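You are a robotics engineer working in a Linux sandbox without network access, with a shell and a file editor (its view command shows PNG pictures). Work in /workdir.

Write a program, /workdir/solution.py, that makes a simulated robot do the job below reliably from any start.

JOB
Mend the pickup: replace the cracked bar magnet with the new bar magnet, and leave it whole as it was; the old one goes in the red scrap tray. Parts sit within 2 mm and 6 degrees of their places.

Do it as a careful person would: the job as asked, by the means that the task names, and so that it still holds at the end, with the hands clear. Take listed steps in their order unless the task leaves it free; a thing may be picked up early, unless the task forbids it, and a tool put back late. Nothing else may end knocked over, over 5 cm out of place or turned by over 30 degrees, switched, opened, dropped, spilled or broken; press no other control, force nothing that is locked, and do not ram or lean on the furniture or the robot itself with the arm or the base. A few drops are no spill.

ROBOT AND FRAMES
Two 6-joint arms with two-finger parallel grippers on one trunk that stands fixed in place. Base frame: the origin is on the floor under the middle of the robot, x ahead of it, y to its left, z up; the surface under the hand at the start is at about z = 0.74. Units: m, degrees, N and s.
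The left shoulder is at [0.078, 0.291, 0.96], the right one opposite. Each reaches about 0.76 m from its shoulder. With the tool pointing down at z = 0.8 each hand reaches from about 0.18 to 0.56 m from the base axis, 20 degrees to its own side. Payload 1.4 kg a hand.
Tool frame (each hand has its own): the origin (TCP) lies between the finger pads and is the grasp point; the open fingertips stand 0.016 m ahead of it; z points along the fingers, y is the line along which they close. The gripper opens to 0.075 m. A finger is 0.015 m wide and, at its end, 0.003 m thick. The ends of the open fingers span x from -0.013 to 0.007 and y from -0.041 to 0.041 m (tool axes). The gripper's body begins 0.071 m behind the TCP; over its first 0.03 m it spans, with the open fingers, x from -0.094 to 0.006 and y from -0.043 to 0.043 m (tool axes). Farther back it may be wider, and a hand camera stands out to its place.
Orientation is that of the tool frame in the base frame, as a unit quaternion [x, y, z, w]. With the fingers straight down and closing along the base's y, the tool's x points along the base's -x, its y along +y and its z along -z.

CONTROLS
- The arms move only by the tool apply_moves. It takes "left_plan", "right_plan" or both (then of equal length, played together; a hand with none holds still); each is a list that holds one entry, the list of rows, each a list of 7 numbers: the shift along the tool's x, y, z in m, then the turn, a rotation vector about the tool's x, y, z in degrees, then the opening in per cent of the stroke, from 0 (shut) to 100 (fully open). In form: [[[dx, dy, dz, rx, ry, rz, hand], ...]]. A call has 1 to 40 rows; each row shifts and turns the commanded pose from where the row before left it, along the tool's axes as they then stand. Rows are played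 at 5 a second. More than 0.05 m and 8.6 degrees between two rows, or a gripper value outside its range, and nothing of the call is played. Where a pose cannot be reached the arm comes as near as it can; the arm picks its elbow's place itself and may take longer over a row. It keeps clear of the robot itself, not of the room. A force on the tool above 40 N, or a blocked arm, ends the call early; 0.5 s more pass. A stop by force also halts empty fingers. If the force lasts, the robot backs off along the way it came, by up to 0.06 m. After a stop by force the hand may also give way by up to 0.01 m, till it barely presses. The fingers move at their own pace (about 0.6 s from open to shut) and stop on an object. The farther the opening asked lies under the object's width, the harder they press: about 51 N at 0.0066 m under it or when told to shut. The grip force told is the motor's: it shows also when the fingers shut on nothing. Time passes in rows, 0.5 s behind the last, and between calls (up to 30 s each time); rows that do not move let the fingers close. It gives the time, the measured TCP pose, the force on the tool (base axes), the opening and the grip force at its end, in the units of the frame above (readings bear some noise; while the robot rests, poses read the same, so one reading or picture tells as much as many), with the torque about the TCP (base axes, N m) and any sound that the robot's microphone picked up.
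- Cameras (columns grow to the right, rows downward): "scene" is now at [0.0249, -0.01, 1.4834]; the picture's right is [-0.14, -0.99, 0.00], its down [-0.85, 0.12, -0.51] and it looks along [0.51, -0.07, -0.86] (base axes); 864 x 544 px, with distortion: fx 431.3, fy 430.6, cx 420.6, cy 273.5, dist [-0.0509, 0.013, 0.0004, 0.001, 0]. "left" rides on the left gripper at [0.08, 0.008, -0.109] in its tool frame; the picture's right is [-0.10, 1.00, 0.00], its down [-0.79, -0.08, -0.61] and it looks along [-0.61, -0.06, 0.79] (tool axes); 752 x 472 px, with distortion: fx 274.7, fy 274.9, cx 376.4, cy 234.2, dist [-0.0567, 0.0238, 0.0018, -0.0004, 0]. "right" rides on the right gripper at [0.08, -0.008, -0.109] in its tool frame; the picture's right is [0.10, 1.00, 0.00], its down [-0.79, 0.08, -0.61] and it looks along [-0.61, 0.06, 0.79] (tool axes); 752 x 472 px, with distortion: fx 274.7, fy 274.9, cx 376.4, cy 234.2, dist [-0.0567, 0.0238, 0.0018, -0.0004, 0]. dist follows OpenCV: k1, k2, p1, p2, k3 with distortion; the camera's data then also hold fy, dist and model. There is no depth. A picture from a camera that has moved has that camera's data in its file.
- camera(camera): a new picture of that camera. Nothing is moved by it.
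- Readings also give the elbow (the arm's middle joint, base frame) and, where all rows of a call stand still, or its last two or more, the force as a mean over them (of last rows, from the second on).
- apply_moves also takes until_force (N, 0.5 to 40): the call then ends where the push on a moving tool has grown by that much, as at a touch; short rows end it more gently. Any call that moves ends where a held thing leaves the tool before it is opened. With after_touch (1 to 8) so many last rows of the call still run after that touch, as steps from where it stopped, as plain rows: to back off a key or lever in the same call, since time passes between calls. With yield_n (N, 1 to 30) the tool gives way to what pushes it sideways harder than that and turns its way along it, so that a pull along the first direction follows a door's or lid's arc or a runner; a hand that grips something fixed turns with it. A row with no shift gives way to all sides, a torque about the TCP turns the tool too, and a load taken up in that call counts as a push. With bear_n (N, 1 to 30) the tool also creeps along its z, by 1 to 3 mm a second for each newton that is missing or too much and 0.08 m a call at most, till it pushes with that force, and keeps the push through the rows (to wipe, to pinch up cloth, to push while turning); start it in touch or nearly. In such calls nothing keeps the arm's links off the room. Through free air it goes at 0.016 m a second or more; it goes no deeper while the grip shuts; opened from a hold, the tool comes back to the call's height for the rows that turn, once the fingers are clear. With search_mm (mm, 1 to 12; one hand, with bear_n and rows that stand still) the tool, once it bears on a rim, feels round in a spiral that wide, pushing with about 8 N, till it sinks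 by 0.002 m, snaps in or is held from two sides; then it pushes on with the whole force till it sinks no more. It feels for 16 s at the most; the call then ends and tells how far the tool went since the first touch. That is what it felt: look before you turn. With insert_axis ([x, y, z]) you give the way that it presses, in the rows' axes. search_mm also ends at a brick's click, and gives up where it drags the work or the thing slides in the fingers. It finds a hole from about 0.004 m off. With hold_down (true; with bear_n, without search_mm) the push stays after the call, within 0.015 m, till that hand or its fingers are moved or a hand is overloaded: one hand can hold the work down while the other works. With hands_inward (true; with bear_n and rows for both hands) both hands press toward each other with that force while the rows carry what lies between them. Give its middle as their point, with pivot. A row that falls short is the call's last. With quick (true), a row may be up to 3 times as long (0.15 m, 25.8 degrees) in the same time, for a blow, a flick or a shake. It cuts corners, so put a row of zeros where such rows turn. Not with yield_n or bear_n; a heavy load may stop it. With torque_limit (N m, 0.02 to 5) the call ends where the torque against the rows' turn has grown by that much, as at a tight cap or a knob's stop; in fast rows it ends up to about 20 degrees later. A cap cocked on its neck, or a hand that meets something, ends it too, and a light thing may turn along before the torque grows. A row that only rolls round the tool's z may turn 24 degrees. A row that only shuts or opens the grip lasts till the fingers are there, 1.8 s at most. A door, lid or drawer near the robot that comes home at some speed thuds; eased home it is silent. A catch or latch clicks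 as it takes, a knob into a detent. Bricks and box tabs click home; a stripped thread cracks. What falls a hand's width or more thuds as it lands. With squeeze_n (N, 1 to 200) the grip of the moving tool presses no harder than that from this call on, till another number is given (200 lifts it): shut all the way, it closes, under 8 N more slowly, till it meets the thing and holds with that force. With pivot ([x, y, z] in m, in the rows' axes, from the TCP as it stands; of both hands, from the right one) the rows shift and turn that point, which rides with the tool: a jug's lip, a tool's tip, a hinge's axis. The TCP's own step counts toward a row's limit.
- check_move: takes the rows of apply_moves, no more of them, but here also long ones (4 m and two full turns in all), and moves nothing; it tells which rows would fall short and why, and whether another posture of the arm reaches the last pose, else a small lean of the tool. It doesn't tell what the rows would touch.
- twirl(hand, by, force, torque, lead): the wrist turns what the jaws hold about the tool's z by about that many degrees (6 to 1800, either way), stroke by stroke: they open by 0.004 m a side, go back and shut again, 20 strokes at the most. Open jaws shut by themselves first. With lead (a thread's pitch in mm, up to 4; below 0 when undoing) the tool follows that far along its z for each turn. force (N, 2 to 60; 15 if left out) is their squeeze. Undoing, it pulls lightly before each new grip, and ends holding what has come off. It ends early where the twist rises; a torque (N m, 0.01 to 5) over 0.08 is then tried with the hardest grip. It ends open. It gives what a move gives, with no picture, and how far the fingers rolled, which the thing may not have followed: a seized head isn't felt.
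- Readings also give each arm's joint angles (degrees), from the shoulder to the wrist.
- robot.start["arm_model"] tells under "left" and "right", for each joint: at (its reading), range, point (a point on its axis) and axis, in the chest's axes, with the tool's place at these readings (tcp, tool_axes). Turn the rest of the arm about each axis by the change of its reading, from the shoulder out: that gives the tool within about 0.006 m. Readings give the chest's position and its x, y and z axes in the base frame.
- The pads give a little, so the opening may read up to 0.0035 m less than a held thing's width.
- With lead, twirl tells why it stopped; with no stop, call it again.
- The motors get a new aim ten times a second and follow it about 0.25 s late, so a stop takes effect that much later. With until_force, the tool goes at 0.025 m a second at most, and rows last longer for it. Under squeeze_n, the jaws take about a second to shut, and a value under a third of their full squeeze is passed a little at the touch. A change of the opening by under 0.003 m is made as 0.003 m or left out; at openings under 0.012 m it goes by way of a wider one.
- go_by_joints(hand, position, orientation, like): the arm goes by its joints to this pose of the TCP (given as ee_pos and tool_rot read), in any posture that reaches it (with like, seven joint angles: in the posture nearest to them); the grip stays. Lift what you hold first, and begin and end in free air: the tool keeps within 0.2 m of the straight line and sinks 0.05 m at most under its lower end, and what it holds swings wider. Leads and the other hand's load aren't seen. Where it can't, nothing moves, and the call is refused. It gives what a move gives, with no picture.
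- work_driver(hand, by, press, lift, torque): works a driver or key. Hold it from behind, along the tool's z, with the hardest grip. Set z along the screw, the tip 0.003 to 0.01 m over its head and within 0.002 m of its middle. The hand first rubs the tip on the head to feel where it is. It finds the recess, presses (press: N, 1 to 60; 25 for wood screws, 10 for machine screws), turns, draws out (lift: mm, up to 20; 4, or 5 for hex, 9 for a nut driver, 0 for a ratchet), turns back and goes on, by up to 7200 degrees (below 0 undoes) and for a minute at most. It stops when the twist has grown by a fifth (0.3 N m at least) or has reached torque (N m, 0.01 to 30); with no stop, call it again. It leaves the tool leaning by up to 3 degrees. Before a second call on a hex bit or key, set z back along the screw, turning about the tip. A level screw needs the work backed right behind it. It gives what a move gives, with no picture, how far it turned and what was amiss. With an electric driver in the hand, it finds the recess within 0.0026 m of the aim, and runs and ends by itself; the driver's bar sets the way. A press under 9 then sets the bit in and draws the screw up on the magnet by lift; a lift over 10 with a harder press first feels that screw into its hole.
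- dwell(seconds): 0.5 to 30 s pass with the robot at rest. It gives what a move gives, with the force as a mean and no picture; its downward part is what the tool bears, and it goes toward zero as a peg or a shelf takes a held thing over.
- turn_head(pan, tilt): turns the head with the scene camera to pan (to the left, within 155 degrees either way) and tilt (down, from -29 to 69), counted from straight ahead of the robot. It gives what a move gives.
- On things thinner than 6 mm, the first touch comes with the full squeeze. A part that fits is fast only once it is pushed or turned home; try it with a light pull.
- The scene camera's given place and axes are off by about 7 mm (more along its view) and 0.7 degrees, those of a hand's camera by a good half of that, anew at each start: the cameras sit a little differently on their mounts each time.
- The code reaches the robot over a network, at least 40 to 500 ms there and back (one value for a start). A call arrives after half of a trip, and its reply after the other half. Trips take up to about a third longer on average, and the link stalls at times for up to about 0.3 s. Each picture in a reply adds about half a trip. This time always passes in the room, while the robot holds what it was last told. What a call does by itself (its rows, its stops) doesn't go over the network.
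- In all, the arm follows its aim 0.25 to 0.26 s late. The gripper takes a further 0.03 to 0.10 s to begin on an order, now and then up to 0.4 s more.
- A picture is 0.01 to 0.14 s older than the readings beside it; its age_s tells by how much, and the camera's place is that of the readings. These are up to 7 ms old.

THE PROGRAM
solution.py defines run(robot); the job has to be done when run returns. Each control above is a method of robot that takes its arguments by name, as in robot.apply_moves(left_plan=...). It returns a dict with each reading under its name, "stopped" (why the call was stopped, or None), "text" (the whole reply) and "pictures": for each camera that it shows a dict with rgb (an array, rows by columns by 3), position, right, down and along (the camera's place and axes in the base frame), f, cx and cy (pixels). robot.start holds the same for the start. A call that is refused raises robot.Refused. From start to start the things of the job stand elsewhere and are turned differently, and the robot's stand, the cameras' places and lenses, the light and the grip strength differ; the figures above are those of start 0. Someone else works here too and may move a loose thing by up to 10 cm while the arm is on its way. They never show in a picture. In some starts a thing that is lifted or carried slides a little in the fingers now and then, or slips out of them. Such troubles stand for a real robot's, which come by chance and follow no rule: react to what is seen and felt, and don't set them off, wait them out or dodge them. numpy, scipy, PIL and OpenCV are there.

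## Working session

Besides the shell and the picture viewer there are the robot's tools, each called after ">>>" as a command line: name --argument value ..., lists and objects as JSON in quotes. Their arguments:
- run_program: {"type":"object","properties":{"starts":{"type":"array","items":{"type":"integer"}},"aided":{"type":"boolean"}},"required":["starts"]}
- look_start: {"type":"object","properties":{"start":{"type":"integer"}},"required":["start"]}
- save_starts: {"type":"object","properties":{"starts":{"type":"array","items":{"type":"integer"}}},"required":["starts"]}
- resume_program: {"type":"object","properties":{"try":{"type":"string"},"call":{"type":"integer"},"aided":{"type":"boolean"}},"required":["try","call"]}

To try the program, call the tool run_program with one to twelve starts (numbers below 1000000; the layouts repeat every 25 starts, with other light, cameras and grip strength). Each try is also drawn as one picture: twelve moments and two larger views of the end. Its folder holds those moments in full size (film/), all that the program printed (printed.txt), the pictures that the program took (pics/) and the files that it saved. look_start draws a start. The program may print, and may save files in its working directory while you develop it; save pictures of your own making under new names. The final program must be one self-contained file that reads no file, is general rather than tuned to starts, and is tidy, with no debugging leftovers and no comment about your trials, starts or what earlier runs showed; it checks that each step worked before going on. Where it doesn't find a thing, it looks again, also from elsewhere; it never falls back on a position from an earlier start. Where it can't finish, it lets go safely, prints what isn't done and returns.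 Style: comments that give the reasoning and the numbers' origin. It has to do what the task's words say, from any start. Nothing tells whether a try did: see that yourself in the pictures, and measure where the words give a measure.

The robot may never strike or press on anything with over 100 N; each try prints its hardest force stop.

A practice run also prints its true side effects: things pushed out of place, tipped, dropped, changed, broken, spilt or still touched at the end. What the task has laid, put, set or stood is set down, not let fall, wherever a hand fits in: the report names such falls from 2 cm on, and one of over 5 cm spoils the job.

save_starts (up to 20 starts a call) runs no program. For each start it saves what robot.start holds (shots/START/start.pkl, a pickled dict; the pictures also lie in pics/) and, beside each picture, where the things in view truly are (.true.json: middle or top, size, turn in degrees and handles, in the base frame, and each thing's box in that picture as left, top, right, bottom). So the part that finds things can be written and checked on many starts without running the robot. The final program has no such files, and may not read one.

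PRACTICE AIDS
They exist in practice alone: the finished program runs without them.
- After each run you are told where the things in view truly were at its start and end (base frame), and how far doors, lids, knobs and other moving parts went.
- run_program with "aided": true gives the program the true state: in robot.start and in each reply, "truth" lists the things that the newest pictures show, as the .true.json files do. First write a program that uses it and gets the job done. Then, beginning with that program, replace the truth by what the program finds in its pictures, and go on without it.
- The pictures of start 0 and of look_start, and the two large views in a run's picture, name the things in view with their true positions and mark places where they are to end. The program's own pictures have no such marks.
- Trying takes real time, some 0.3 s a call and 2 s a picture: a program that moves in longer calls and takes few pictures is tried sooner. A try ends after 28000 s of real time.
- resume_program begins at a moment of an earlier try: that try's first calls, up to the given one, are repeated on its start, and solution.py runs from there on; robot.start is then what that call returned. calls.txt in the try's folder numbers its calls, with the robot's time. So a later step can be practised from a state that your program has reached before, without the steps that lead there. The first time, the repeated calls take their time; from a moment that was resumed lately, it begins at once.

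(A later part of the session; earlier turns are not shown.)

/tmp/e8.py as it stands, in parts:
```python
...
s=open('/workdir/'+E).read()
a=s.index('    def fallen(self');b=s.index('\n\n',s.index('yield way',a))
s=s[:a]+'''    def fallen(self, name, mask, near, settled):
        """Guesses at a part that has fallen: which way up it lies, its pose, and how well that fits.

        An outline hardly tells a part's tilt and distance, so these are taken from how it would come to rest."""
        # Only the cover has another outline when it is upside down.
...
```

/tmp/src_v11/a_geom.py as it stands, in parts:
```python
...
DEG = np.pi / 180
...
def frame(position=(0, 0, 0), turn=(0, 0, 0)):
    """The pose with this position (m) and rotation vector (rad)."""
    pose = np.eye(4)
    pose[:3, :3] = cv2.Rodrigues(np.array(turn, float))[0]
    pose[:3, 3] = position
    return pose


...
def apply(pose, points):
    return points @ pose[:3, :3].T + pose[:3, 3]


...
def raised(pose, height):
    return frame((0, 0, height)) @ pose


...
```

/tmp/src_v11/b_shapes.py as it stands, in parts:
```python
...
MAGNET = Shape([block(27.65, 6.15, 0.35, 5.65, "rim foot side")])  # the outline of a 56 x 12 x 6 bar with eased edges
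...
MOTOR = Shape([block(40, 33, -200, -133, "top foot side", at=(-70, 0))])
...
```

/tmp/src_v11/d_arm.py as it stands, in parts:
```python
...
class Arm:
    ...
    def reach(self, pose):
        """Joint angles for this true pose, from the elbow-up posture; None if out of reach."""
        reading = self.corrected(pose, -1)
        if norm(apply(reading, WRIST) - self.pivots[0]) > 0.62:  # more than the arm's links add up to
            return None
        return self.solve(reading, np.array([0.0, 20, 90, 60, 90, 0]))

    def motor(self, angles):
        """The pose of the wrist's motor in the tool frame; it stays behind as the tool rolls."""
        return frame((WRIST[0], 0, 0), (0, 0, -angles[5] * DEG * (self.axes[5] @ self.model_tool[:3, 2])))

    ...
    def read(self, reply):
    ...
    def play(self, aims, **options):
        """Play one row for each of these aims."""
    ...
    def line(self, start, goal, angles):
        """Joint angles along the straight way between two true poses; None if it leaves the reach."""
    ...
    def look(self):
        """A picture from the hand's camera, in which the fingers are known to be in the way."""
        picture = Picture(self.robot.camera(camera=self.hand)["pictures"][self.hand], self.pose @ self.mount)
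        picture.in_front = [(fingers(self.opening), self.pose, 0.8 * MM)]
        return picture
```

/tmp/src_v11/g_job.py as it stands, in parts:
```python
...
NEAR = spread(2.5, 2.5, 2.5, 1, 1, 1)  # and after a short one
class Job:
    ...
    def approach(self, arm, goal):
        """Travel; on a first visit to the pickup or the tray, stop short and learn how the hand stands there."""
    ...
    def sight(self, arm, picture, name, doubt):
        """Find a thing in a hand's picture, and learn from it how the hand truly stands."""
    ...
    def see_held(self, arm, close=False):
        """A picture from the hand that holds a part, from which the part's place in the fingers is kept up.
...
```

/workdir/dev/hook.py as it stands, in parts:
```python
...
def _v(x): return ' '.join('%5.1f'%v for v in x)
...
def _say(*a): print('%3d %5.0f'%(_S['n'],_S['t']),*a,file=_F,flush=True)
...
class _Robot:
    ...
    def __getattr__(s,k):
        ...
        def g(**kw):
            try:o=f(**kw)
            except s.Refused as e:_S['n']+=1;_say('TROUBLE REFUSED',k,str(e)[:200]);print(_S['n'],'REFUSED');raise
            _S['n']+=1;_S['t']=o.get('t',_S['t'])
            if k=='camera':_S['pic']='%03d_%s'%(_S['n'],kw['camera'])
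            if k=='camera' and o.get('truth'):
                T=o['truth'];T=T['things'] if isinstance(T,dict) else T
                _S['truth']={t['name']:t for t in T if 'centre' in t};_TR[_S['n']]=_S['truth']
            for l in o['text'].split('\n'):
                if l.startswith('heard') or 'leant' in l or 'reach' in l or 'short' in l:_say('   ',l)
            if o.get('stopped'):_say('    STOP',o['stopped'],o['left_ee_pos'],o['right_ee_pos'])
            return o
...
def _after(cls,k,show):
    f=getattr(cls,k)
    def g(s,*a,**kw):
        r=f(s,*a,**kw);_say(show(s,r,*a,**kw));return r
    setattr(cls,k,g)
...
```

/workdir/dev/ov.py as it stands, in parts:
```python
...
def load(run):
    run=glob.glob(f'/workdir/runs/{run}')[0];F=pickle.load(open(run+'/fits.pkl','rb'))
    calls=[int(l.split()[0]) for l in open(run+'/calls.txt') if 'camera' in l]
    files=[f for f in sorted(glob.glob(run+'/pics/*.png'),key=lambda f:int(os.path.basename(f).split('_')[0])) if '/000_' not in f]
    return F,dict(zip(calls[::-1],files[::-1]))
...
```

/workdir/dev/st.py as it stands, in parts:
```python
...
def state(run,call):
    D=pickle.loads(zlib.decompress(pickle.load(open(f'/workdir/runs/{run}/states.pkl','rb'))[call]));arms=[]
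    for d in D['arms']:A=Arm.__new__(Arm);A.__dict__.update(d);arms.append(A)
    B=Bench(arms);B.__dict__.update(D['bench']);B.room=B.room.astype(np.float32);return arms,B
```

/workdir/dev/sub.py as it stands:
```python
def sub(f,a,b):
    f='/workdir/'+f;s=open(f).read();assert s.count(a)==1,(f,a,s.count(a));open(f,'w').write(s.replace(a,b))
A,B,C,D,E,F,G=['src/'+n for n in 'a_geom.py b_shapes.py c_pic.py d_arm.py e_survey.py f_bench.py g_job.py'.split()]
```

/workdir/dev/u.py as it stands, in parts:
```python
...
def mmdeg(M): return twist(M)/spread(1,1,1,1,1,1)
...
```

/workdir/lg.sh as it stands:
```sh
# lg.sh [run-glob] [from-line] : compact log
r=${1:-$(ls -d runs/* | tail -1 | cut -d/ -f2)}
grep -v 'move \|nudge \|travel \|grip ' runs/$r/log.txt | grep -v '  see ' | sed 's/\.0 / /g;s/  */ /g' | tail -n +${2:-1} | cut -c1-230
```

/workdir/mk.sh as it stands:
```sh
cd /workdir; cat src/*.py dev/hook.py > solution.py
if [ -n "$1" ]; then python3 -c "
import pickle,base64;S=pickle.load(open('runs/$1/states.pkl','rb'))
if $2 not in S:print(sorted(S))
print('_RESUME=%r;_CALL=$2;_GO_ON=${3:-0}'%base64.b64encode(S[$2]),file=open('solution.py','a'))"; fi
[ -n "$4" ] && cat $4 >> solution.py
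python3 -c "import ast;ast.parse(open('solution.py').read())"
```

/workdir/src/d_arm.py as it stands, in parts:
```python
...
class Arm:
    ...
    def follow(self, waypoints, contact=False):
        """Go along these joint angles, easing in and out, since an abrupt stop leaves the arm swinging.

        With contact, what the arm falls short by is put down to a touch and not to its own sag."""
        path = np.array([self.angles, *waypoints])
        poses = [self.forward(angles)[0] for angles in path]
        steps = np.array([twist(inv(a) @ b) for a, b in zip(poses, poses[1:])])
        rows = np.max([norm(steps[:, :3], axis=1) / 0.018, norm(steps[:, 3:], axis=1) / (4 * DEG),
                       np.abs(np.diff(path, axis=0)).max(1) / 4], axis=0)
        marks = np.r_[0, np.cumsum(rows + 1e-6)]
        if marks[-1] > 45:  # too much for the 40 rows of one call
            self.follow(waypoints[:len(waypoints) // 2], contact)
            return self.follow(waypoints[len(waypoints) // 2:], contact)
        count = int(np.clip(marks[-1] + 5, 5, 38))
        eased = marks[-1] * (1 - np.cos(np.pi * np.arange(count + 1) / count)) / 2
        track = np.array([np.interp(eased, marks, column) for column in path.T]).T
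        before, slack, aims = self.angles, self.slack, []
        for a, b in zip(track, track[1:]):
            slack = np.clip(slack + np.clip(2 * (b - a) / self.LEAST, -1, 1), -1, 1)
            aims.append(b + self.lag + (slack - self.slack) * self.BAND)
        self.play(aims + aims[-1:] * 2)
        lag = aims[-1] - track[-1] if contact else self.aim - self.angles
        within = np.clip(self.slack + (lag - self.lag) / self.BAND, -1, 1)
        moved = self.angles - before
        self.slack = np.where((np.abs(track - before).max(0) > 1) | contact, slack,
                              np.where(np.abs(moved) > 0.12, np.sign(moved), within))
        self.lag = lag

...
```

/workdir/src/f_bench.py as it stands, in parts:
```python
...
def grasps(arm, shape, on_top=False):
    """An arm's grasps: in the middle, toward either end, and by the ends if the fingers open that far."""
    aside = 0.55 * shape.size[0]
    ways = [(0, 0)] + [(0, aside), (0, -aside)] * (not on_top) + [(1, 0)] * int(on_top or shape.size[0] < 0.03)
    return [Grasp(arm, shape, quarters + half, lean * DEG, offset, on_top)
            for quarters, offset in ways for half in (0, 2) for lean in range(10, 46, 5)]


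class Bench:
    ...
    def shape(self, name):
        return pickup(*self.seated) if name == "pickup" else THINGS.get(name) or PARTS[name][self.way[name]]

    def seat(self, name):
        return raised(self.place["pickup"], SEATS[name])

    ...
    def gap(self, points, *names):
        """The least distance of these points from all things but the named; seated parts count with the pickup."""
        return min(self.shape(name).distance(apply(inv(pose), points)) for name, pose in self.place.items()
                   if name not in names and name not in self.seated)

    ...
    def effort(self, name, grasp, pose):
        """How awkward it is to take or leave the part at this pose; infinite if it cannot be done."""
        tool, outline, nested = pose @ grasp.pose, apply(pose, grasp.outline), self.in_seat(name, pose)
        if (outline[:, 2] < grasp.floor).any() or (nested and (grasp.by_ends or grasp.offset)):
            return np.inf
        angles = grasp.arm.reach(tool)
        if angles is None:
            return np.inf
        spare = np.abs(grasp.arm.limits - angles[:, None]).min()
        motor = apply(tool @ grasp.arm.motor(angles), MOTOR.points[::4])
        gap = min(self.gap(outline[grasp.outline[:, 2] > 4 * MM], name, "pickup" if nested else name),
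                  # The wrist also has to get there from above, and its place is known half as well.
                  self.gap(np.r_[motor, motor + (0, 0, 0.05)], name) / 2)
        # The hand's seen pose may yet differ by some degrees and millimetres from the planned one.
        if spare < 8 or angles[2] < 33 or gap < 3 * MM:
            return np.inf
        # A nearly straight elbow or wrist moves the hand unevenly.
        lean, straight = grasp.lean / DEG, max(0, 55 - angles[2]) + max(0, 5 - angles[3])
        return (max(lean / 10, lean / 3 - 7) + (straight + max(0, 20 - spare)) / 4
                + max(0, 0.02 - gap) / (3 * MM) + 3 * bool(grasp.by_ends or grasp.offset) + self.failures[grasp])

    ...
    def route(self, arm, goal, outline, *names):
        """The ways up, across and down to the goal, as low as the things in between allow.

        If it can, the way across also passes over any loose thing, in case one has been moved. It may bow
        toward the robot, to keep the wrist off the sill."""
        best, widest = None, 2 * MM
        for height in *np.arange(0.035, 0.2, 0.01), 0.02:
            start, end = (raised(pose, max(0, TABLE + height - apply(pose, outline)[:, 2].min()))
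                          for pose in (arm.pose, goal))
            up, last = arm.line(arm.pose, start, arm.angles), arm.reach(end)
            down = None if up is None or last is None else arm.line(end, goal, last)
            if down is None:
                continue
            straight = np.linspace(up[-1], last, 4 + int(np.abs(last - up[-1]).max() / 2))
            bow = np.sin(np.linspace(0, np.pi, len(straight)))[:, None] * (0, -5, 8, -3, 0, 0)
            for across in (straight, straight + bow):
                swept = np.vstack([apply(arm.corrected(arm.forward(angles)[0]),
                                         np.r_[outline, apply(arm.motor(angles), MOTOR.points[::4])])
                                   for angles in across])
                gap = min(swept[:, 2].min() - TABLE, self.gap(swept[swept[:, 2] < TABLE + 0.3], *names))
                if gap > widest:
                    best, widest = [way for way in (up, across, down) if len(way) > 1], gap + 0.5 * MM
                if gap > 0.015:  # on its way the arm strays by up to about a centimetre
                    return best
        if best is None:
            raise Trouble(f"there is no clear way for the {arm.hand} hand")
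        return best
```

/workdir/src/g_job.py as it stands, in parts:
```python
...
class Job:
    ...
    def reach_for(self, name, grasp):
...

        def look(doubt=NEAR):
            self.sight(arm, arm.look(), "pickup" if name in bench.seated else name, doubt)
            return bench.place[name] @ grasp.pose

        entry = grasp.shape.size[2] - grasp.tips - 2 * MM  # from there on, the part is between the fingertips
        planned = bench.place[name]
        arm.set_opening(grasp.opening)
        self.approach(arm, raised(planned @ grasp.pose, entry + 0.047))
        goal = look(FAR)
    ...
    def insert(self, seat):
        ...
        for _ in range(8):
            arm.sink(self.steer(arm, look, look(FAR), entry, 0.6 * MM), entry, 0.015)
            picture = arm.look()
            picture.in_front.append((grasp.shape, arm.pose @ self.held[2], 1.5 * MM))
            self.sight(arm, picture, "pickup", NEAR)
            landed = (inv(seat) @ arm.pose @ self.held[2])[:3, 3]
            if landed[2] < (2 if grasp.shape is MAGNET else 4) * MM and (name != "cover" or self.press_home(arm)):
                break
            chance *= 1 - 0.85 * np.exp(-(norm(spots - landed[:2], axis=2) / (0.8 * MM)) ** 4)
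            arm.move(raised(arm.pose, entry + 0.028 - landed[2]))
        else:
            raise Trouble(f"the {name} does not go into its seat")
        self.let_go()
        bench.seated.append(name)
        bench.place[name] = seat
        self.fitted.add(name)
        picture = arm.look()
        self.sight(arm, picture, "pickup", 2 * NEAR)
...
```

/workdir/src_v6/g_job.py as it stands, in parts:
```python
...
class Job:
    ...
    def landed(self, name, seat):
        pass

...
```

View /workdir/pics/m1.png

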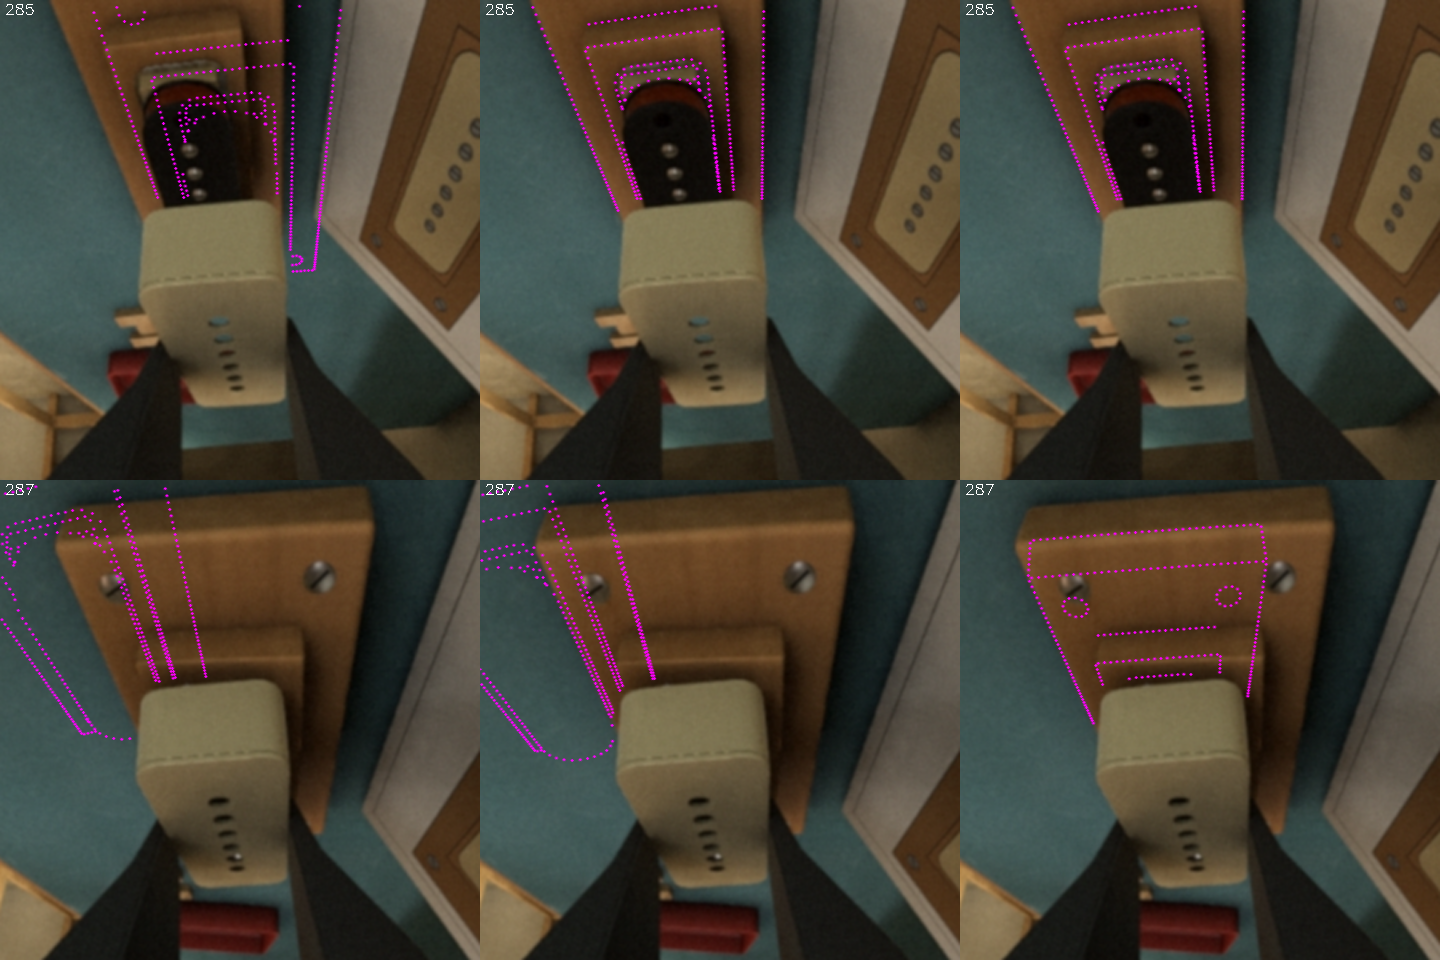

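```bash
cd /workdir; sed -n '280,296p' runs/061_start147/calls.txt | cut -c1-400; ls runs/061_start147; python3 - <<'E'
exec(open('/workdir/dev/ov.py').read().split("if __name__")[0])
import json,zlib
F,files=load('061_start147')
for c in 282,285,287,294:
    j=json.load(open(files[c][:-4]+'.json'));print(c,{k:v for k,v in j.items() if k in('position','along','age_s','right')})
    print('   used',mmdeg([f for f in F if f[0] and int(f[0].split('_')[0])==c][0][5]))
S=pickle.load(open('/workdir/runs/061_start147/states.pkl','rb'))
for c in S:
    if 280<c<296:
        D=pickle.loads(zlib.decompress(S[c]));a=D['arms'][0];print(c,D['fn'],'ang',a['angles'].round(1),'aim',a['aim'].round(1),'lag',a['lag'].round(1),mmdeg(a['reading']))
E
```

```text
280 594.6 s camera
281 597.9 s apply_moves
282 598.2 s camera
283 601.4 s apply_moves
284 607.0 s apply_moves
285 607.4 s camera
286 611.3 s apply_moves
287 611.7 s camera
288 614.2 s apply_moves
289 616.0 s apply_moves
290 617.9 s apply_moves
291 619.7 s apply_moves
292 625.7 s apply_moves
293 628.2 s apply_moves
294 628.5 s camera
295 631.3 s apply_moves
296 633.7 s apply_moves
calls.txt
film
film.png
fits.pkl
log.txt
pics
printed.txt
solution.py
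states.pkl
truth.pkl
282 {'position': [0.4673, 0.3278, 0.8421], 'right': [0.997, -0.0748, -0.0209], 'along': [-0.077, -0.9195, -0.3854], 'age_s': 0.044}
   used [461.64 318.54 840.17 112.17  -6.23  -0.68]
285 {'position': [0.5587, 0.2127, 0.8989], 'right': [0.9967, -0.0686, -0.0434], 'along': [-0.0802, -0.9151, -0.3951], 'age_s': 0.054}
   used [552.67 203.12 896.87 112.81  -5.06  -1.73]
287 {'position': [0.5784, 0.2008, 0.9012], 'right': [0.9941, -0.0752, 0.0784], 'along': [-0.04, -0.9244, -0.3794], 'age_s': 0.047}
   used [576.29 193.71 907.64 109.50 -11.58   8.64]
294 {'position': [0.4601, 0.3325, 0.8442], 'right': [0.9926, -0.0815, -0.0898], 'along': [-0.1121, -0.8985, -0.4245], 'age_s': 0.027}
   used [457.46 325.45 853.67 112.86  -6.21  -0.64]
282 insert ang [  7.20  41.40  93.90  44.30  60.50 -81.10] aim [  7.20  40.50  94.20  43.80  60.20 -81.00] lag [  0.00  -0.90   0.30  -0.50  -0.30   0.20] [456.10 205.80 786.00 110.61 113.73 -32.99]
287 take_stock ang [ 19.20  74.10  18.40  75.20  62.40 -67.60] aim [ 19.50  75.90  20.30  76.90  63.00 -67.60] lag [  0.30   1.80   1.90   1.60   0.60  -0.10] [571.20  78.20 842.80 109.77 110.10 -28.01]
288 lay_down ang [ 19.30  76.90  15.50  81.30  62.40 -67.60] aim [ 19.50  75.90  20.30  76.90  63.00 -67.60] lag [  0.30   1.80   1.90   1.60   0.60  -0.10] [550.80  85.00 828.40 111.54 114.67 -32.34]
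289 lay_down ang [ 19.30  77.00  15.50  81.20  62.40 -67.60] aim [ 19.50  75.90  20.30  76.90  63.00 -67.60] lag [  0.30   1.80   1.90   1.60   0.60  -0.10] [550.90  84.90 828.40 111.54 114.67 -32.34]
290 lay_down ang [ 19.30  77.00  15.40  81.20  62.40 -67.60] aim [ 19.50  75.90  20.30  76.90  63.00 -67.60] lag [  0.30   1.80   1.90   1.60   0.60  -0.10] [551.00  84.70 828.40 111.54 114.67 -32.34]
291 lay_down ang [ 19.30  76.20  17.00  80.30  62.40 -67.50] aim [ 19.50  75.90  20.30  76.90  63.00 -67.60] lag [  0.30   1.80   1.90   1.60   0.60  -0.10] [551.10  84.60 828.40 111.48 114.61 -32.16]
```

```bash
cd /workdir; python3 - <<'E'
exec(open('dev/sub.py').read())
sub('dev/hook.py',"""            if k=='camera':_S['pic']=""","""            if k=='camera' and kw['camera']!='scene' and 'last' in _S:
                h=kw['camera'];d=1000*np.subtract(o[h+'_ee_pos'],_S['last'][h+'_ee_pos'])
                if norm(d)>.5:_say('      DRIFT',_v(d),'angles',_v(o[h+'_joint angles']))
            _S['last']=o
            if k=='camera':_S['pic']=""")
E
cat > /tmp/x.py <<'E'
_after(Arm,'play',lambda s,r,a,**k:'      play %d aim %s | at %s'%(len(a),_v(a[-1]),_v(s.angles)))
E
sh mk.sh 061_start147 282 0 /tmp/x.py
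```

```text
(no output)
```

>>> resume_program --try "runs/061_start147" --call 282 --aided true

```text
start 147: the program ran to its end; ended at 607 s after 3 calls; force stops 0; side effects: soap cover is still touched; picture: runs/062_start147/film.png
truly, at the start (base frame, m): new bar magnet middle [0.555, -0.051, 0.743], turned -109.0 degrees; wound bobbin middle [0.545, 0.08, 0.782], turned -90.0 degrees; pickup cover middle [0.545, 0.08, 0.779], turned -90.0 degrees; red scrap tray top [0.486, -0.184, 0.744], turned -10.0 degrees; magnet rest middle [0.475, -0.09, 0.744], turned -90.0 degrees; red scrap tray middle [0.486, -0.184, 0.752], turned -10.0 degrees
truly, at the end (base frame, m): wound bobbin middle [0.546, 0.08, 0.782], turned -90.0 degrees; pickup cover middle [0.55, 0.083, 0.842], turned -90.0 degrees; cracked bar magnet middle [0.488, -0.182, 0.747], turned -10.0 degrees; red scrap tray top [0.486, -0.183, 0.744], turned -10.0 degrees; pickup leaflet middle [0.698, 0.224, 0.873], turned -91.0 degrees; magnet rest middle [0.475, -0.09, 0.744], turned -90.0 degrees; red scrap tray middle [0.486, -0.183, 0.752], turned -10.0 degrees
EXC KeyError('left_ee_pos')
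```

```bash
cd /workdir; cut -c1-170 runs/062_start147/log.txt | head -30
```

```text
282     0 INSERT
282     0   travel left err  -6.3  -6.2   2.9  -0.6  -3.6  -0.2
283   601       play 7 aim   7.2  38.9  93.3  46.2  60.2 -81.0 | at   7.2  40.1  93.1  46.4  60.5 -81.1
284   606       play 24 aim  18.7  72.5  22.2  79.2  62.1 -67.6 | at  18.5  72.9  17.5  81.1  61.4 -67.7
Traceback (most recent call last):
  File "solution.py", line 1749, in run
    try: (_resumed if _RESUME else _run)(_Robot(robot))
         ~~~~~~~~~~~~~~~~~~~~~~~~~~~~~~~^^^^^^^^^^^^^^^
  File "solution.py", line 1741, in _resumed
    try:getattr(J,fn)(*a)
        ~~~~~~~~~~~~~^^^^
  File "solution.py", line 1726, in g
    return f(J,*a)
  File "solution.py", line 1647, in g
    return f(s,*a,**kw)
  File "solution.py", line 1449, in insert
    arm.sink(self.steer(arm, look, look(FAR), entry, 0.6 * MM), entry, 0.015)
                                   ~~~~^^^^^
  File "solution.py", line 1443, in look
    self.sight(arm, self.see_held(arm, doubt is NEAR), "pickup", doubt)
                    ~~~~~~~~~~~~~^^^^^^^^^^^^^^^^^^^^
  File "solution.py", line 1666, in _see_held
    try:r=_sh(J,arm,*a)
          ~~~^^^^^^^^^^
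  File "solution.py", line 1188, in see_held
    picture, pose = arm.look(), arm.pose @ hold
                    ~~~~~~~~^^
  File "solution.py", line 642, in look
    picture = Picture(self.robot.camera(camera=self.hand)["pictures"][self.hand], self.pose @ self.mount)
                      ~~~~~~~~~~~~~~~~~^^^^^^^^^^^^^^^^^^
```

```bash
cd /workdir; python3 - <<'E'
exec(open('dev/sub.py').read())
sub('dev/hook.py',"""            if k=='camera' and kw['camera']!='scene' and 'last' in _S:
                h=kw['camera'];d=1000*np.subtract(o[h+'_ee_pos'],_S['last'][h+'_ee_pos'])
                if norm(d)>.5:_say('      DRIFT',_v(d),'angles',_v(o[h+'_joint angles']))
            _S['last']=o
""","""            if k=='camera' and kw['camera']!='scene' and 'last' in _S:
                h=kw['camera'];L=_S['last'];d=1000*(np.subtract(o['pictures'][h]['position'],L[h+'_ee_pos'])-Rotation.from_quat(L[h+'_tool_rot']).apply((.08,.008 if h=='left' else -.008,-.109)))
                if norm(d)>1.5:_say('      DRIFT',_v(d),'angles',_v(L[h+'_joint angles']))
            if 'left_ee_pos' in o:_S['last']=o
""")
E
cat > dev/i2.py <<'E'
import glob,re,numpy as np
np.set_printoptions(precision=1,suppress=True,linewidth=150)
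R=[];EL=[]
for f in sorted(glob.glob('/workdir/runs/05[467]_*/log.txt')+glob.glob('/workdir/runs/061_*/log.txt')):
    L=open(f,errors='ignore').read().split('\n');atP=False;lastP=None;pend=None;ins=False
    for l in L:
        if 'INSERT' in l:ins=True
        if 'steer' in l and ins is None:EL.append((int(l.split()[-1]),f[14:26],l.split()[0]))
        if 'PICK' in l:ins=False
        m=re.search(r'travel left err(.*)',l)
        if m:
            e=np.array(m.group(1).split(),float)
            if atP:
                if pend is not None and lastP is not None:R.append((e-lastP,e-pend))
                lastP=e;pend=None;atP=False
            if ins:pend=e;ins=None
        if 'see P' in l:atP=True
R=np.array(R);print(len(R));print('rms',np.sqrt((R**2).mean(0)));print('p95',np.percentile(np.abs(R),95,axis=0));print('max',np.abs(R).max(0))
print(sorted(EL)[:25]);print(np.percentile([e[0] for e in EL],[5,25,50,75]))
E
python3 dev/i2.py
```

```text
143
rms [[1.9 1.6 2.1 0.4 0.7 0.2]
 [2.1 2.  2.9 1.  0.7 0.3]]
p95 [[3.2 2.9 2.2 0.9 1.2 0.4]
 [3.2 3.7 5.2 1.8 1.3 0.4]]
max [[10.8  3.7 15.3  1.7  4.3  0.8]
 [11.1  6.5 15.   4.4  3.8  1.2]]
[(17, '061_start146', '275'), (18, '061_start147', '287'), (28, '056_start122', '272'), (28, '061_start146', '256'), (31, '061_start147', '208'), (36, '061_start146', '229'), (36, '061_start147', '351'), (37, '061_start147', '257'), (39, '054_start102', '259'), (39, '056_start122', '191'), (39, '061_start146', '218'), (40, '061_start147', '195'), (41, '054_start110', '264'), (42, '054_start102', '252'), (42, '056_start122', '237'), (42, '061_start140', '233'), (42, '061_start146', '406'), (43, '061_start146', '415'), (44, '054_start102', '182'), (44, '054_start110', '200'), (44, '057_start127', '196'), (44, '061_start146', '207'), (45, '054_start102',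 '237'), (45, '057_start127', '247'), (45, '057_start128', '147')]
[39. 48. 54. 66.]
```

```bash
cd /workdir; cat dev/st.py; cat > dev/i3.py <<'E'
exec(open('/workdir/dev/st.py').read())
for run,c in [('061_start147',265),('061_start147',164),('061_start146',135)]:
    J,fn,a=state(run,c);B=J.bench;name=a[0];print(run,c,a,mmdeg(J.arms[0].error))
    for arm in J.arms:
      for g in grasps(arm,B.shape(name)):
        if g.offset or g.by_ends or g.lean<20*DEG:continue
        s=B.seat(name);q=arm.reach(s@g.pose)
        if q is None:continue
        tool=s@g.pose;motor=apply(tool@arm.motor(q),MOTOR.points[::4]);o=apply(s,g.outline)
        print(arm.hand,g.quarters,round(g.lean/DEG),'seat %.1f table %.1f'%(B.effort(name,g,s),B.effort(name,g,B.place[name])),q.round(),'gap %.0f motor %.0f floor %.0f'%(1000*B.gap(o[g.outline[:,2]>.004],name,'pickup'),1000*B.gap(np.r_[motor,motor+(0,0,.05)],name),1000*(apply(B.place[name],g.outline)[:,2]-g.floor).min()))
E
python3 dev/i3.py
```

```text
exec(open('/workdir/dev/u.py').read())
import zlib
def state(run,call):
    D=pickle.loads(zlib.decompress(pickle.load(open(f'/workdir/runs/{run}/states.pkl','rb'))[call]));arms=[]
    for d in D['arms']:A=Arm.__new__(Arm);A.__dict__.update(d);arms.append(A)
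    B=Bench(arms);B.__dict__.update(D['bench']);B.room=B.room.astype(np.float32);return arms,BTraceback (most recent call last):
  File "/workdir/dev/i3.py", line 3, in <module>
    J,fn,a=state(run,c);B=J.bench;name=a[0];print(run,c,a,mmdeg(J.arms[0].error))
    ^^^^^^
ValueError: not enough values to unpack (expected 3, got 2)
```

```bash
cd /workdir; sed -i "s/for run,c in \[('061_start147',265),('061_start147',164),('061_start146',135)\]/for run,c,name in [('061_start147',265,'cover'),('061_start147',164,NEW),('061_start146',135,NEW)]/; s/J,fn,a=state(run,c);B=J.bench;name=a\[0\];print(run,c,a,mmdeg(J.arms\[0\].error))/arms,B=state(run,c);print(run,c,name,mmdeg(arms[0].error),mmdeg(arms[1].error))/; s/for arm in J.arms/for arm in arms/" dev/i3.py; python3 dev/i3.py; grep -a 'travel left' runs/061_start147/log.txt | cut -c1-80
```

```text
061_start147 265 cover [ -6.81  -5.54   2.59  -1.11  -4.02  -0.21] [  0.87  -8.46  -4.67   3.25   1.67  -2.38]
left 0 25 seat inf table 2.5 [ 20.00  76.00  25.00  73.00  66.00 -67.00] gap 48 motor 50 floor 14
left 0 30 seat 7.6 table 3.0 [ 19.00  71.00  37.00  66.00  62.00 -68.00] gap 47 motor 50 floor 15
left 0 35 seat 7.5 table 4.7 [ 17.00  68.00  44.00  61.00  57.00 -68.00] gap 45 motor 50 floor 15
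left 0 40 seat 7.8 table 6.3 [ 16.00  66.00  49.00  56.00  52.00 -69.00] gap 43 motor 50 floor 15
left 0 45 seat 8.3 table 8.0 [ 14.00  64.00  54.00  52.00  47.00 -69.00] gap 41 motor 47 floor 10
061_start147 164 new magnet [ -4.15  -3.23   2.03  -1.04  -3.32   0.15] [  0.87  -8.46  -4.67   3.25   1.67  -2.38]
left 0 25 seat 7.8 table 2.5 [ 21.00  72.00  34.00  68.00  67.00 -67.00] gap 50 motor 50 floor 6
left 0 30 seat 6.3 table 3.0 [ 19.00  69.00  42.00  62.00  62.00 -68.00] gap 50 motor 50 floor 6
left 0 35 seat 6.4 table 4.7 [ 18.00  66.00  48.00  57.00  57.00 -68.00] gap 50 motor 48 floor 6
left 0 40 seat 6.9 table 6.3 [ 16.00  65.00  53.00  53.00  52.00 -69.00] gap 41 motor 46 floor 6
left 0 45 seat 8.0 table 8.7 [ 15.00  63.00  57.00  49.00  47.00 -69.00] gap 28 motor 43 floor 2
061_start146 135 new magnet [ 10.94  -4.35  -4.28   1.34   0.78  -0.22] [ 14.08  -7.67  -2.55   2.40  -2.75   4.07]
left 0 20 seat 4.4 table 3.9 [ 22.00  66.00  46.00  60.00  71.00 -66.00] gap 50 motor 50 floor 6
left 0 25 seat 3.4 table 4.2 [ 21.00  63.00  51.00  55.00  66.00 -67.00] gap 50 motor 50 floor 6
left 0 30 seat 3.0 table 4.5 [ 19.00  61.00  56.00  51.00  61.00 -68.00] gap 50 motor 50 floor 6
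left 0 35 seat 4.7 table 7.0 [ 17.00  60.00  60.00  47.00  56.00 -68.00] gap 46 motor 50 floor 6
left 0 40 seat 6.3 table inf [ 16.00  59.00  64.00  43.00  51.00 -69.00] gap 41 motor 50 floor 6
left 0 45 seat 8.0 table inf [ 14.00  58.00  67.00  40.00  46.00 -69.00] gap 28 motor 50 floor 2
  5    21   travel left err   0.4 -11.0   6.3  -1.5  -1.7   0.2
  7    28   travel left err  -2.3  -4.9   4.8  -0.6  -3.1   0.2
 27    64   travel left err  -4.0  -3.7   2.5  -1.1  -3.3   0.2
 39    92   travel left err  -4.4  -4.1   3.1  -0.8  -3.6   0.2
 63   136   travel left err  -4.8  -6.0   3.1  -1.0  -3.4  -0.1
 76   172   travel left err  -4.8  -6.4   4.0  -0.5  -3.3  -0.1
 91   198   travel left err  -4.2  -3.2   3.2  -1.0  -3.3   0.1
103   230   travel left err  -4.1  -3.2   2.0  -1.0  -3.3   0.1
167   382   travel left err  -4.1  -3.2   2.0  -1.0  -3.3   0.1
182   413   travel left err  -4.1  -3.2  -0.0  -1.0  -3.3   0.1
217   481   travel left err  -8.0  -2.9   1.1  -1.0  -3.2   0.2
238   518   travel left err  -7.4  -3.5   3.5  -0.4  -3.1   0.2
266   570   travel left err  -6.8  -5.5   2.6  -1.1  -4.0  -0.2
282   598   travel left err  -6.3  -6.2   2.9  -0.6  -3.6  -0.2
288   614   travel left err   2.2  -5.7  17.9  -2.7  -7.4   0.3
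289   616   travel left err   2.2  -5.7  17.9  -2.7  -7.4   0.3
290   618   travel left err   2.2  -5.7  17.9  -2.7  -7.4   0.3
291   620   travel left err   2.2  -5.7  17.9  -2.7  -7.4   0.3
302   645   travel left err   5.6  -7.5   2.4  -0.9  -3.9   0.2
306   662   travel left err   5.6  -7.5   2.4  -0.9  -3.9   0.2
326   698   travel left err   5.8  -7.8   3.4  -0.5  -3.8   0.2
369   789   travel left err  -4.3  -4.2   2.6  -1.0  -3.1   0.2
```

```bash
cd /workdir; python3 - <<'E'
exec(open('dev/sub.py').read())
sub(F,'''            up, last = arm.line(arm.pose, start, arm.angles), arm.reach(end)
            down = None if up is None or last is None else arm.line(end, goal, last)
''','''            up = arm.line(arm.pose, start, arm.angles) or [arm.angles]  # a stretched arm cannot go straight up
            last = arm.reach(end)
            down = None if last is None else arm.line(end, goal, last)
''')
sub(F,'''        # A nearly straight elbow or wrist moves the hand unevenly.
        lean, straight = grasp.lean / DEG, max(0, 55 - angles[2]) + max(0, 5 - angles[3])
''','''        # A nearly straight elbow or wrist moves the hand unevenly; under 45 degrees, the elbow also limits lifting.
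        lean, straight = grasp.lean / DEG, max(0, 55 - angles[2], 145 - 3 * angles[2]) + max(0, 5 - angles[3])
''')
sub(D,'''        self.play(aims + aims[-1:] * 2)
''','''        self.play(aims + aims[-1:] * 2)
        if track[-1, 2] < 35:  # with the elbow nearly straight, the arm swings on for a second or two
            self.play(aims[-1:] * 8)
''')
sub(G,'''        def look(doubt=NEAR):
            self.sight(arm, self.see_held(arm, doubt is NEAR), "pickup", doubt)
            spot = spots.reshape(-1, 2)[cv2.GaussianBlur(chance, (0, 0), 3).argmax()]
            return seat @ frame((*spot, 0)) @ inv(self.held[2])

        self.approach(arm, raised(seat, entry + 0.035) @ inv(self.held[2]))
        for _ in range(8):
''','''        def look(doubt=NEAR):
            self.sight(arm, self.see_held(arm, doubt is NEAR), "pickup", doubt)
            return seat @ frame((*aimed, 0)) @ inv(self.held[2])

        self.approach(arm, raised(seat, entry + 0.035) @ inv(self.held[2]))
        for _ in range(8):
            aimed = spots.reshape(-1, 2)[cv2.GaussianBlur(chance, (0, 0), 3).argmax()]
''')
sub(G,'''            chance *= 1 - 0.85 * np.exp(-(norm(spots - landed[:2], axis=2) / (0.8 * MM)) ** 4)
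''','''            # It went in neither at the aim nor where it then slid to. A magnet that stays higher than the
            # 3.3 mm ribs at its sides lies on a spacer at its end, so that only the lengthwise place was wrong.
            axes = (1, 0) if grasp.shape is MAGNET and landed[2] > 5 * MM else (1, 1)
            apart = np.minimum(*(norm((spots - tried) * axes, axis=2) for tried in (aimed, landed[:2])))
            chance *= 1 - 0.85 * np.exp(-(apart / (0.8 * MM)) ** 4)
''')
E
grep -a -h 'PICK' runs/05[467]_*/log.txt runs/061_*/log.txt | awk '{for(i=1;i<=NF;i++)if($i=="lean")print $4,$(i+1)}' | sort | uniq -c; python3 - <<'E'
import numpy as np,cv2
MM=.001
spots = np.mgrid[-4:4.1:0.2, -4:4.1:0.2].transpose(1, 2, 0) * MM
for axes in (1,0),(1,1):
    chance = (1 + ((spots / (0.9 * MM, 0.5 * MM)) ** 2).sum(2) / 3) ** -2.5
    for _ in range(8):
        aimed = spots.reshape(-1, 2)[cv2.GaussianBlur(chance, (0, 0), 3).argmax()];print((aimed/MM).round(1),end=' ')
        apart = np.minimum(*(np.linalg.norm((spots - tried) * axes, axis=2) for tried in (aimed, aimed+(.0006,.0018))))
        chance *= 1 - 0.85 * np.exp(-(apart / (0.8 * MM)) ** 4)
    print()
E
sh mk.sh 061_start146 151 0
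```

```text
     65 bobbin 10
     15 bobbin 15
      6 bobbin 20
      8 bobbin 25
     11 bobbin 30
      1 bobbin 35
     66 cover 10
     13 cover 15
      5 cover 20
      6 cover 25
      6 cover 30
     30 cracked 10
      4 cracked 15
      6 cracked 20
     13 cracked 25
     34 cracked 30
      4 cracked 35
     34 new 10
     14 new 15
      7 new 20
      7 new 25
     10 new 30
      1 new 35
      1 new 40
[0. 0.] [-1.  0.] [1.4 0. ] [-1.8  0. ] [0.4 0. ] [-2.8  0. ] [3. 0.] [-0.4  0. ] 
[0. 0.] [-0.6  0. ] [0.8 0. ] [-1.2  0. ] [ 1.2 -0.2] [ 0.  -0.8] [-1.8  0. ] [2. 0.] 
```

>>> resume_program --try "runs/061_start146" --call 151 --aided true

```text
start 146: the program ran to its end; ended at 399 s after 77 calls; force stops 0; side effects: soap magnet is still touched; picture: runs/063_start146/film.png
truly, at the start (base frame, m): new bar magnet middle [0.467, 0.058, 0.743], turned -72.0 degrees; wound bobbin middle [0.545, 0.08, 0.782], turned -90.0 degrees; pickup cover middle [0.545, 0.08, 0.779], turned -90.0 degrees; red scrap tray top [0.498, -0.187, 0.744], turned 0.0 degrees; magnet rest middle [0.475, -0.09, 0.744], turned -90.0 degrees; red scrap tray middle [0.498, -0.187, 0.752], turned 0.0 degrees; pickup leaflet middle [0.728, 0.193, 0.873], turned -91.0 degrees
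truly, at the end (base frame, m): new bar magnet middle [0.549, 0.073, 0.784], turned -90.0 degrees; wound bobbin middle [0.539, 0.244, 0.746], turned -90.0 degrees; pickup cover middle [0.459, 0.223, 0.751], turned -90.0 degrees; cracked bar magnet middle [0.497, -0.187, 0.747], turned 90.0 degrees; red scrap tray top [0.498, -0.187, 0.744], turned 0.0 degrees; magnet rest middle [0.475, -0.09, 0.744], turned -90.0 degrees; pickup leaflet middle [0.728, 0.193, 0.873], turned -91.0 degrees; red scrap tray middle [0.498, -0.187, 0.752], turned 0.0 degrees
228 the left arm does not reach [0
```

```bash
cd /workdir; sh lg.sh 063_start146 | cut -c1-200; sh lg.sh 061_start145 | awk '$1>=96 && $1<=135' | cut -c1-200
```

```text
151 0 INSERT
154 304 DRIFT -1.3 -0.1 0.8 angles 18.8 58 0 53.9 55.6 59.5 -67.9
156 306 DRIFT -1.4 -0.2 1 angles 19 60.7 0 51.8 54.5 59.5 -68.2
158 309 DRIFT -1.4 -0.3 0.5 angles 18.7 60.7 0 52.6 52.9 59.6 -67.7
162 313 steer -2.4 -0.6 h23 y-0.2 | 1.4 -0.3 h20 y0.2 | 0.7 -0.2 h16 y-0.2 | -0.7 0.2 h4 y-0.1 m0.63 tilt 0.4 0.3 elbow 55
165 317 LANDED -0.3 0.9 5.5 0 -0.1 0.1 TRUE 546 77 z 37 yaw -90 tilt 5.0
167 320 SLID 0 0 0.6 0.1 -4.7 -0 0.75 TRUE 547 77 z 65 yaw -90 tilt 5.0
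169 323 DRIFT -1.5 -0.1 0.5 angles 20.3 62.3 0 46.9 57.7 64.1 -67.3
171 325 DRIFT -1.3 -0.2 0.9 angles 20.6 62.4 0 48.8 56.5 64.3 -67.3
173 327 SLID 0 0 0.1 0 -1.7 0 0.84 TRUE 550 74 z 47 yaw -90 tilt 2.0
175 329 SLID 0 0 0.2 0 -1.9 -0 0.85 TRUE 550 74 z 46 yaw -90 tilt 4.0
177 331 DRIFT -1.5 -0.3 0.4 angles 20.4 62.1 0 51.8 53.7 64.3 -66.9
177 331 SLID 0 0 0.2 -0.1 -2 0 0.85 TRUE 550 74 z 45 yaw -90 tilt 6.0
179 334 DRIFT -1.2 -0.4 1 angles 20.7 62.1 0 51.9 53.6 64.3 -66.8
181 336 DRIFT -1.4 -0.1 0.6 angles 20.7 62 0 52.4 53.1 64.2 -66.8
181 336 SLID 0 0 0.3 -0 -2.3 0 0.78 TRUE 550 74 z 43 yaw -90 tilt 9.0
183 338 DRIFT -1.2 -0.4 1.1 angles 20.7 62 0 52.6 53.3 64.3 -66.4
183 338 SLID 0 -0 -0.2 0 -2.1 0.1 0.78 TRUE 548 74 z 42 yaw -90 tilt 11.0
187 342 DRIFT -1.2 -0.3 1.2 angles 21.1 62 0 53.3 53.2 65.1 -66.6
187 342 SLID 0 0.1 1.1 0 2.3 -0 0.75 TRUE 544 75 z 37 yaw -90 tilt 10.0
189 344 SLID 0 -0 -0.8 0 -1.5 -0 0.75 TRUE 547 72 z 43 yaw -91 tilt 10.0
189 344 steer -0.4 2.7 h28 y0.1 | -0.3 -0.2 h18 y-0.2 | 0.8 -0.3 h11 y-0 | 1 0.3 h10 y0.1 | 1.3 0.9 h9 y0.1 | 1.2 1.1 h8 y0.1 | 1.3 1.6 h7 y0.1 | -0.5 1.7 h6 y0.5 | -3.8 1 h4 y0.5 | -2 0.7 h3 y0.2 | -
192 349 LANDED 5.4 2.2 8.9 1.1 -9.7 0.3 TRUE 547 72 z 40 yaw -90 tilt 16.0
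194 351 SLID 0 -0 -1.5 0 -0.8 -0.1 0.70 TRUE 546 70 z 63 yaw -90 tilt 16.0
197 356 SLID 0 0 2.1 0 -4.6 0 0.83 TRUE 554 71 z 65 yaw -91 tilt 7.0
202 363 DRIFT -1.4 -0.4 0.8 angles 23.5 68.7 0 37.1 64.8 73.9 -64.9
204 365 SLID -0 -0 -0.7 -0 -1.9 0.1 0.75 TRUE 547 77 z 39 yaw -90 tilt 6.0
206 367 DRIFT -1.3 -0.1 0.9 angles 23.8 68.7 0 35.6 66.1 74.2 -65.0
206 367 SLID 0.1 0 0.7 0 1.7 0 0.79 TRUE 552 75 z 53 yaw -90 tilt 7.0
208 369 steer -3 -1.3 h30 y-0.3 | -0.7 -0.9 h19 y0.1 | 1.1 -0.3 h11 y0.1 | 0.4 1.3 h4 y0.3 | -0.8 0.7 h18 y0.2 | 0.1 -0.8 h9 y0 m0.73 tilt -5.2 -0.6 elbow 37
211 374 DRIFT -1.2 -0.1 1 angles 23.9 67.3 0 42.4 61.6 74.3 -65.3
211 374 LANDED 0.4 0.3 5.6 0.6 -4.9 -0.2 TRUE 545 77 z 36 yaw -91 tilt 7.0
213 376 DRIFT -1.4 -0.1 0.6 angles 23.9 66 0 38.1 66.5 74.3 -65.4
219 386 DRIFT -1.3 -0.3 0.9 angles 25.8 74.9 0 24.9 72.5 79.5 -63.8
219 386 SLID 0 -0 0.3 0 -2.2 0.1 0.72 TRUE 549 73 z 45 yaw -91 tilt 5.0
222 390 DRIFT -1.2 -0.4 1 angles 25.9 75.4 0 24 72.4 79.6 -63.6
222 390 SLID 0 0 0.1 -0 -1.5 0.1 0.75 TRUE 551 72 z 45 yaw -90 tilt 7.0
225 394 DRIFT -1.3 -0.1 1 angles 25.9 75.3 0 24.4 72.7 79.7 -63.6
225 394 steer -2.2 -0.2 h21 y-0.2 | -0.7 0.2 h11 y-0.2 | 1.3 0.7 h10 y0.1 | -0.6 0.4 h10 y0.1 m0.76 tilt -4.7 -1.4 elbow 24
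228 399 DRIFT -1.8 0.1 0.8 angles 26 75.2 0 24.9 72.3 79.8 -63.6
228 399 LANDED 4.6 4.3 14.1 1.5 -4.5 0 TRUE 549 73 z 44 yaw -90 tilt 8.0
228 399 TROUBLE the left arm does not reach [0.561 0.07 0.816]
228 399 END cpu 7
 96 214 TRANSFER new magnet -> pickup
 96 214 PICK new magnet left lean 10 ends False off 0 way 0 at 385.2 37.1 740 0 0 -23.3
107 243 steer 0.6 -0.7 h24 y0.3 | 0.6 -0.4 h17 y-0.1 | -0.6 -0.1 h5 y-0.2 m0.66 tilt 0.7 0.8 elbow 95
114 254 SLID -1.8 -0.1 2.1 0 1.6 -0.7 0.89 
114 254 INSERT
125 275 steer -1.9 0.7 h25 y-0.4 | -0.8 -0.3 h21 y-0.4 | 1.1 -0.6 h12 y-0.2 | 0.5 -0.5 h4 y-0 m0.82 tilt 0.2 0.5 elbow 62
128 280 LANDED 1.2 1.8 6 0.1 -0.6 0.1 
130 283 SLID -0 -0.1 0.4 0.1 -3.1 0.2 0.78 
```

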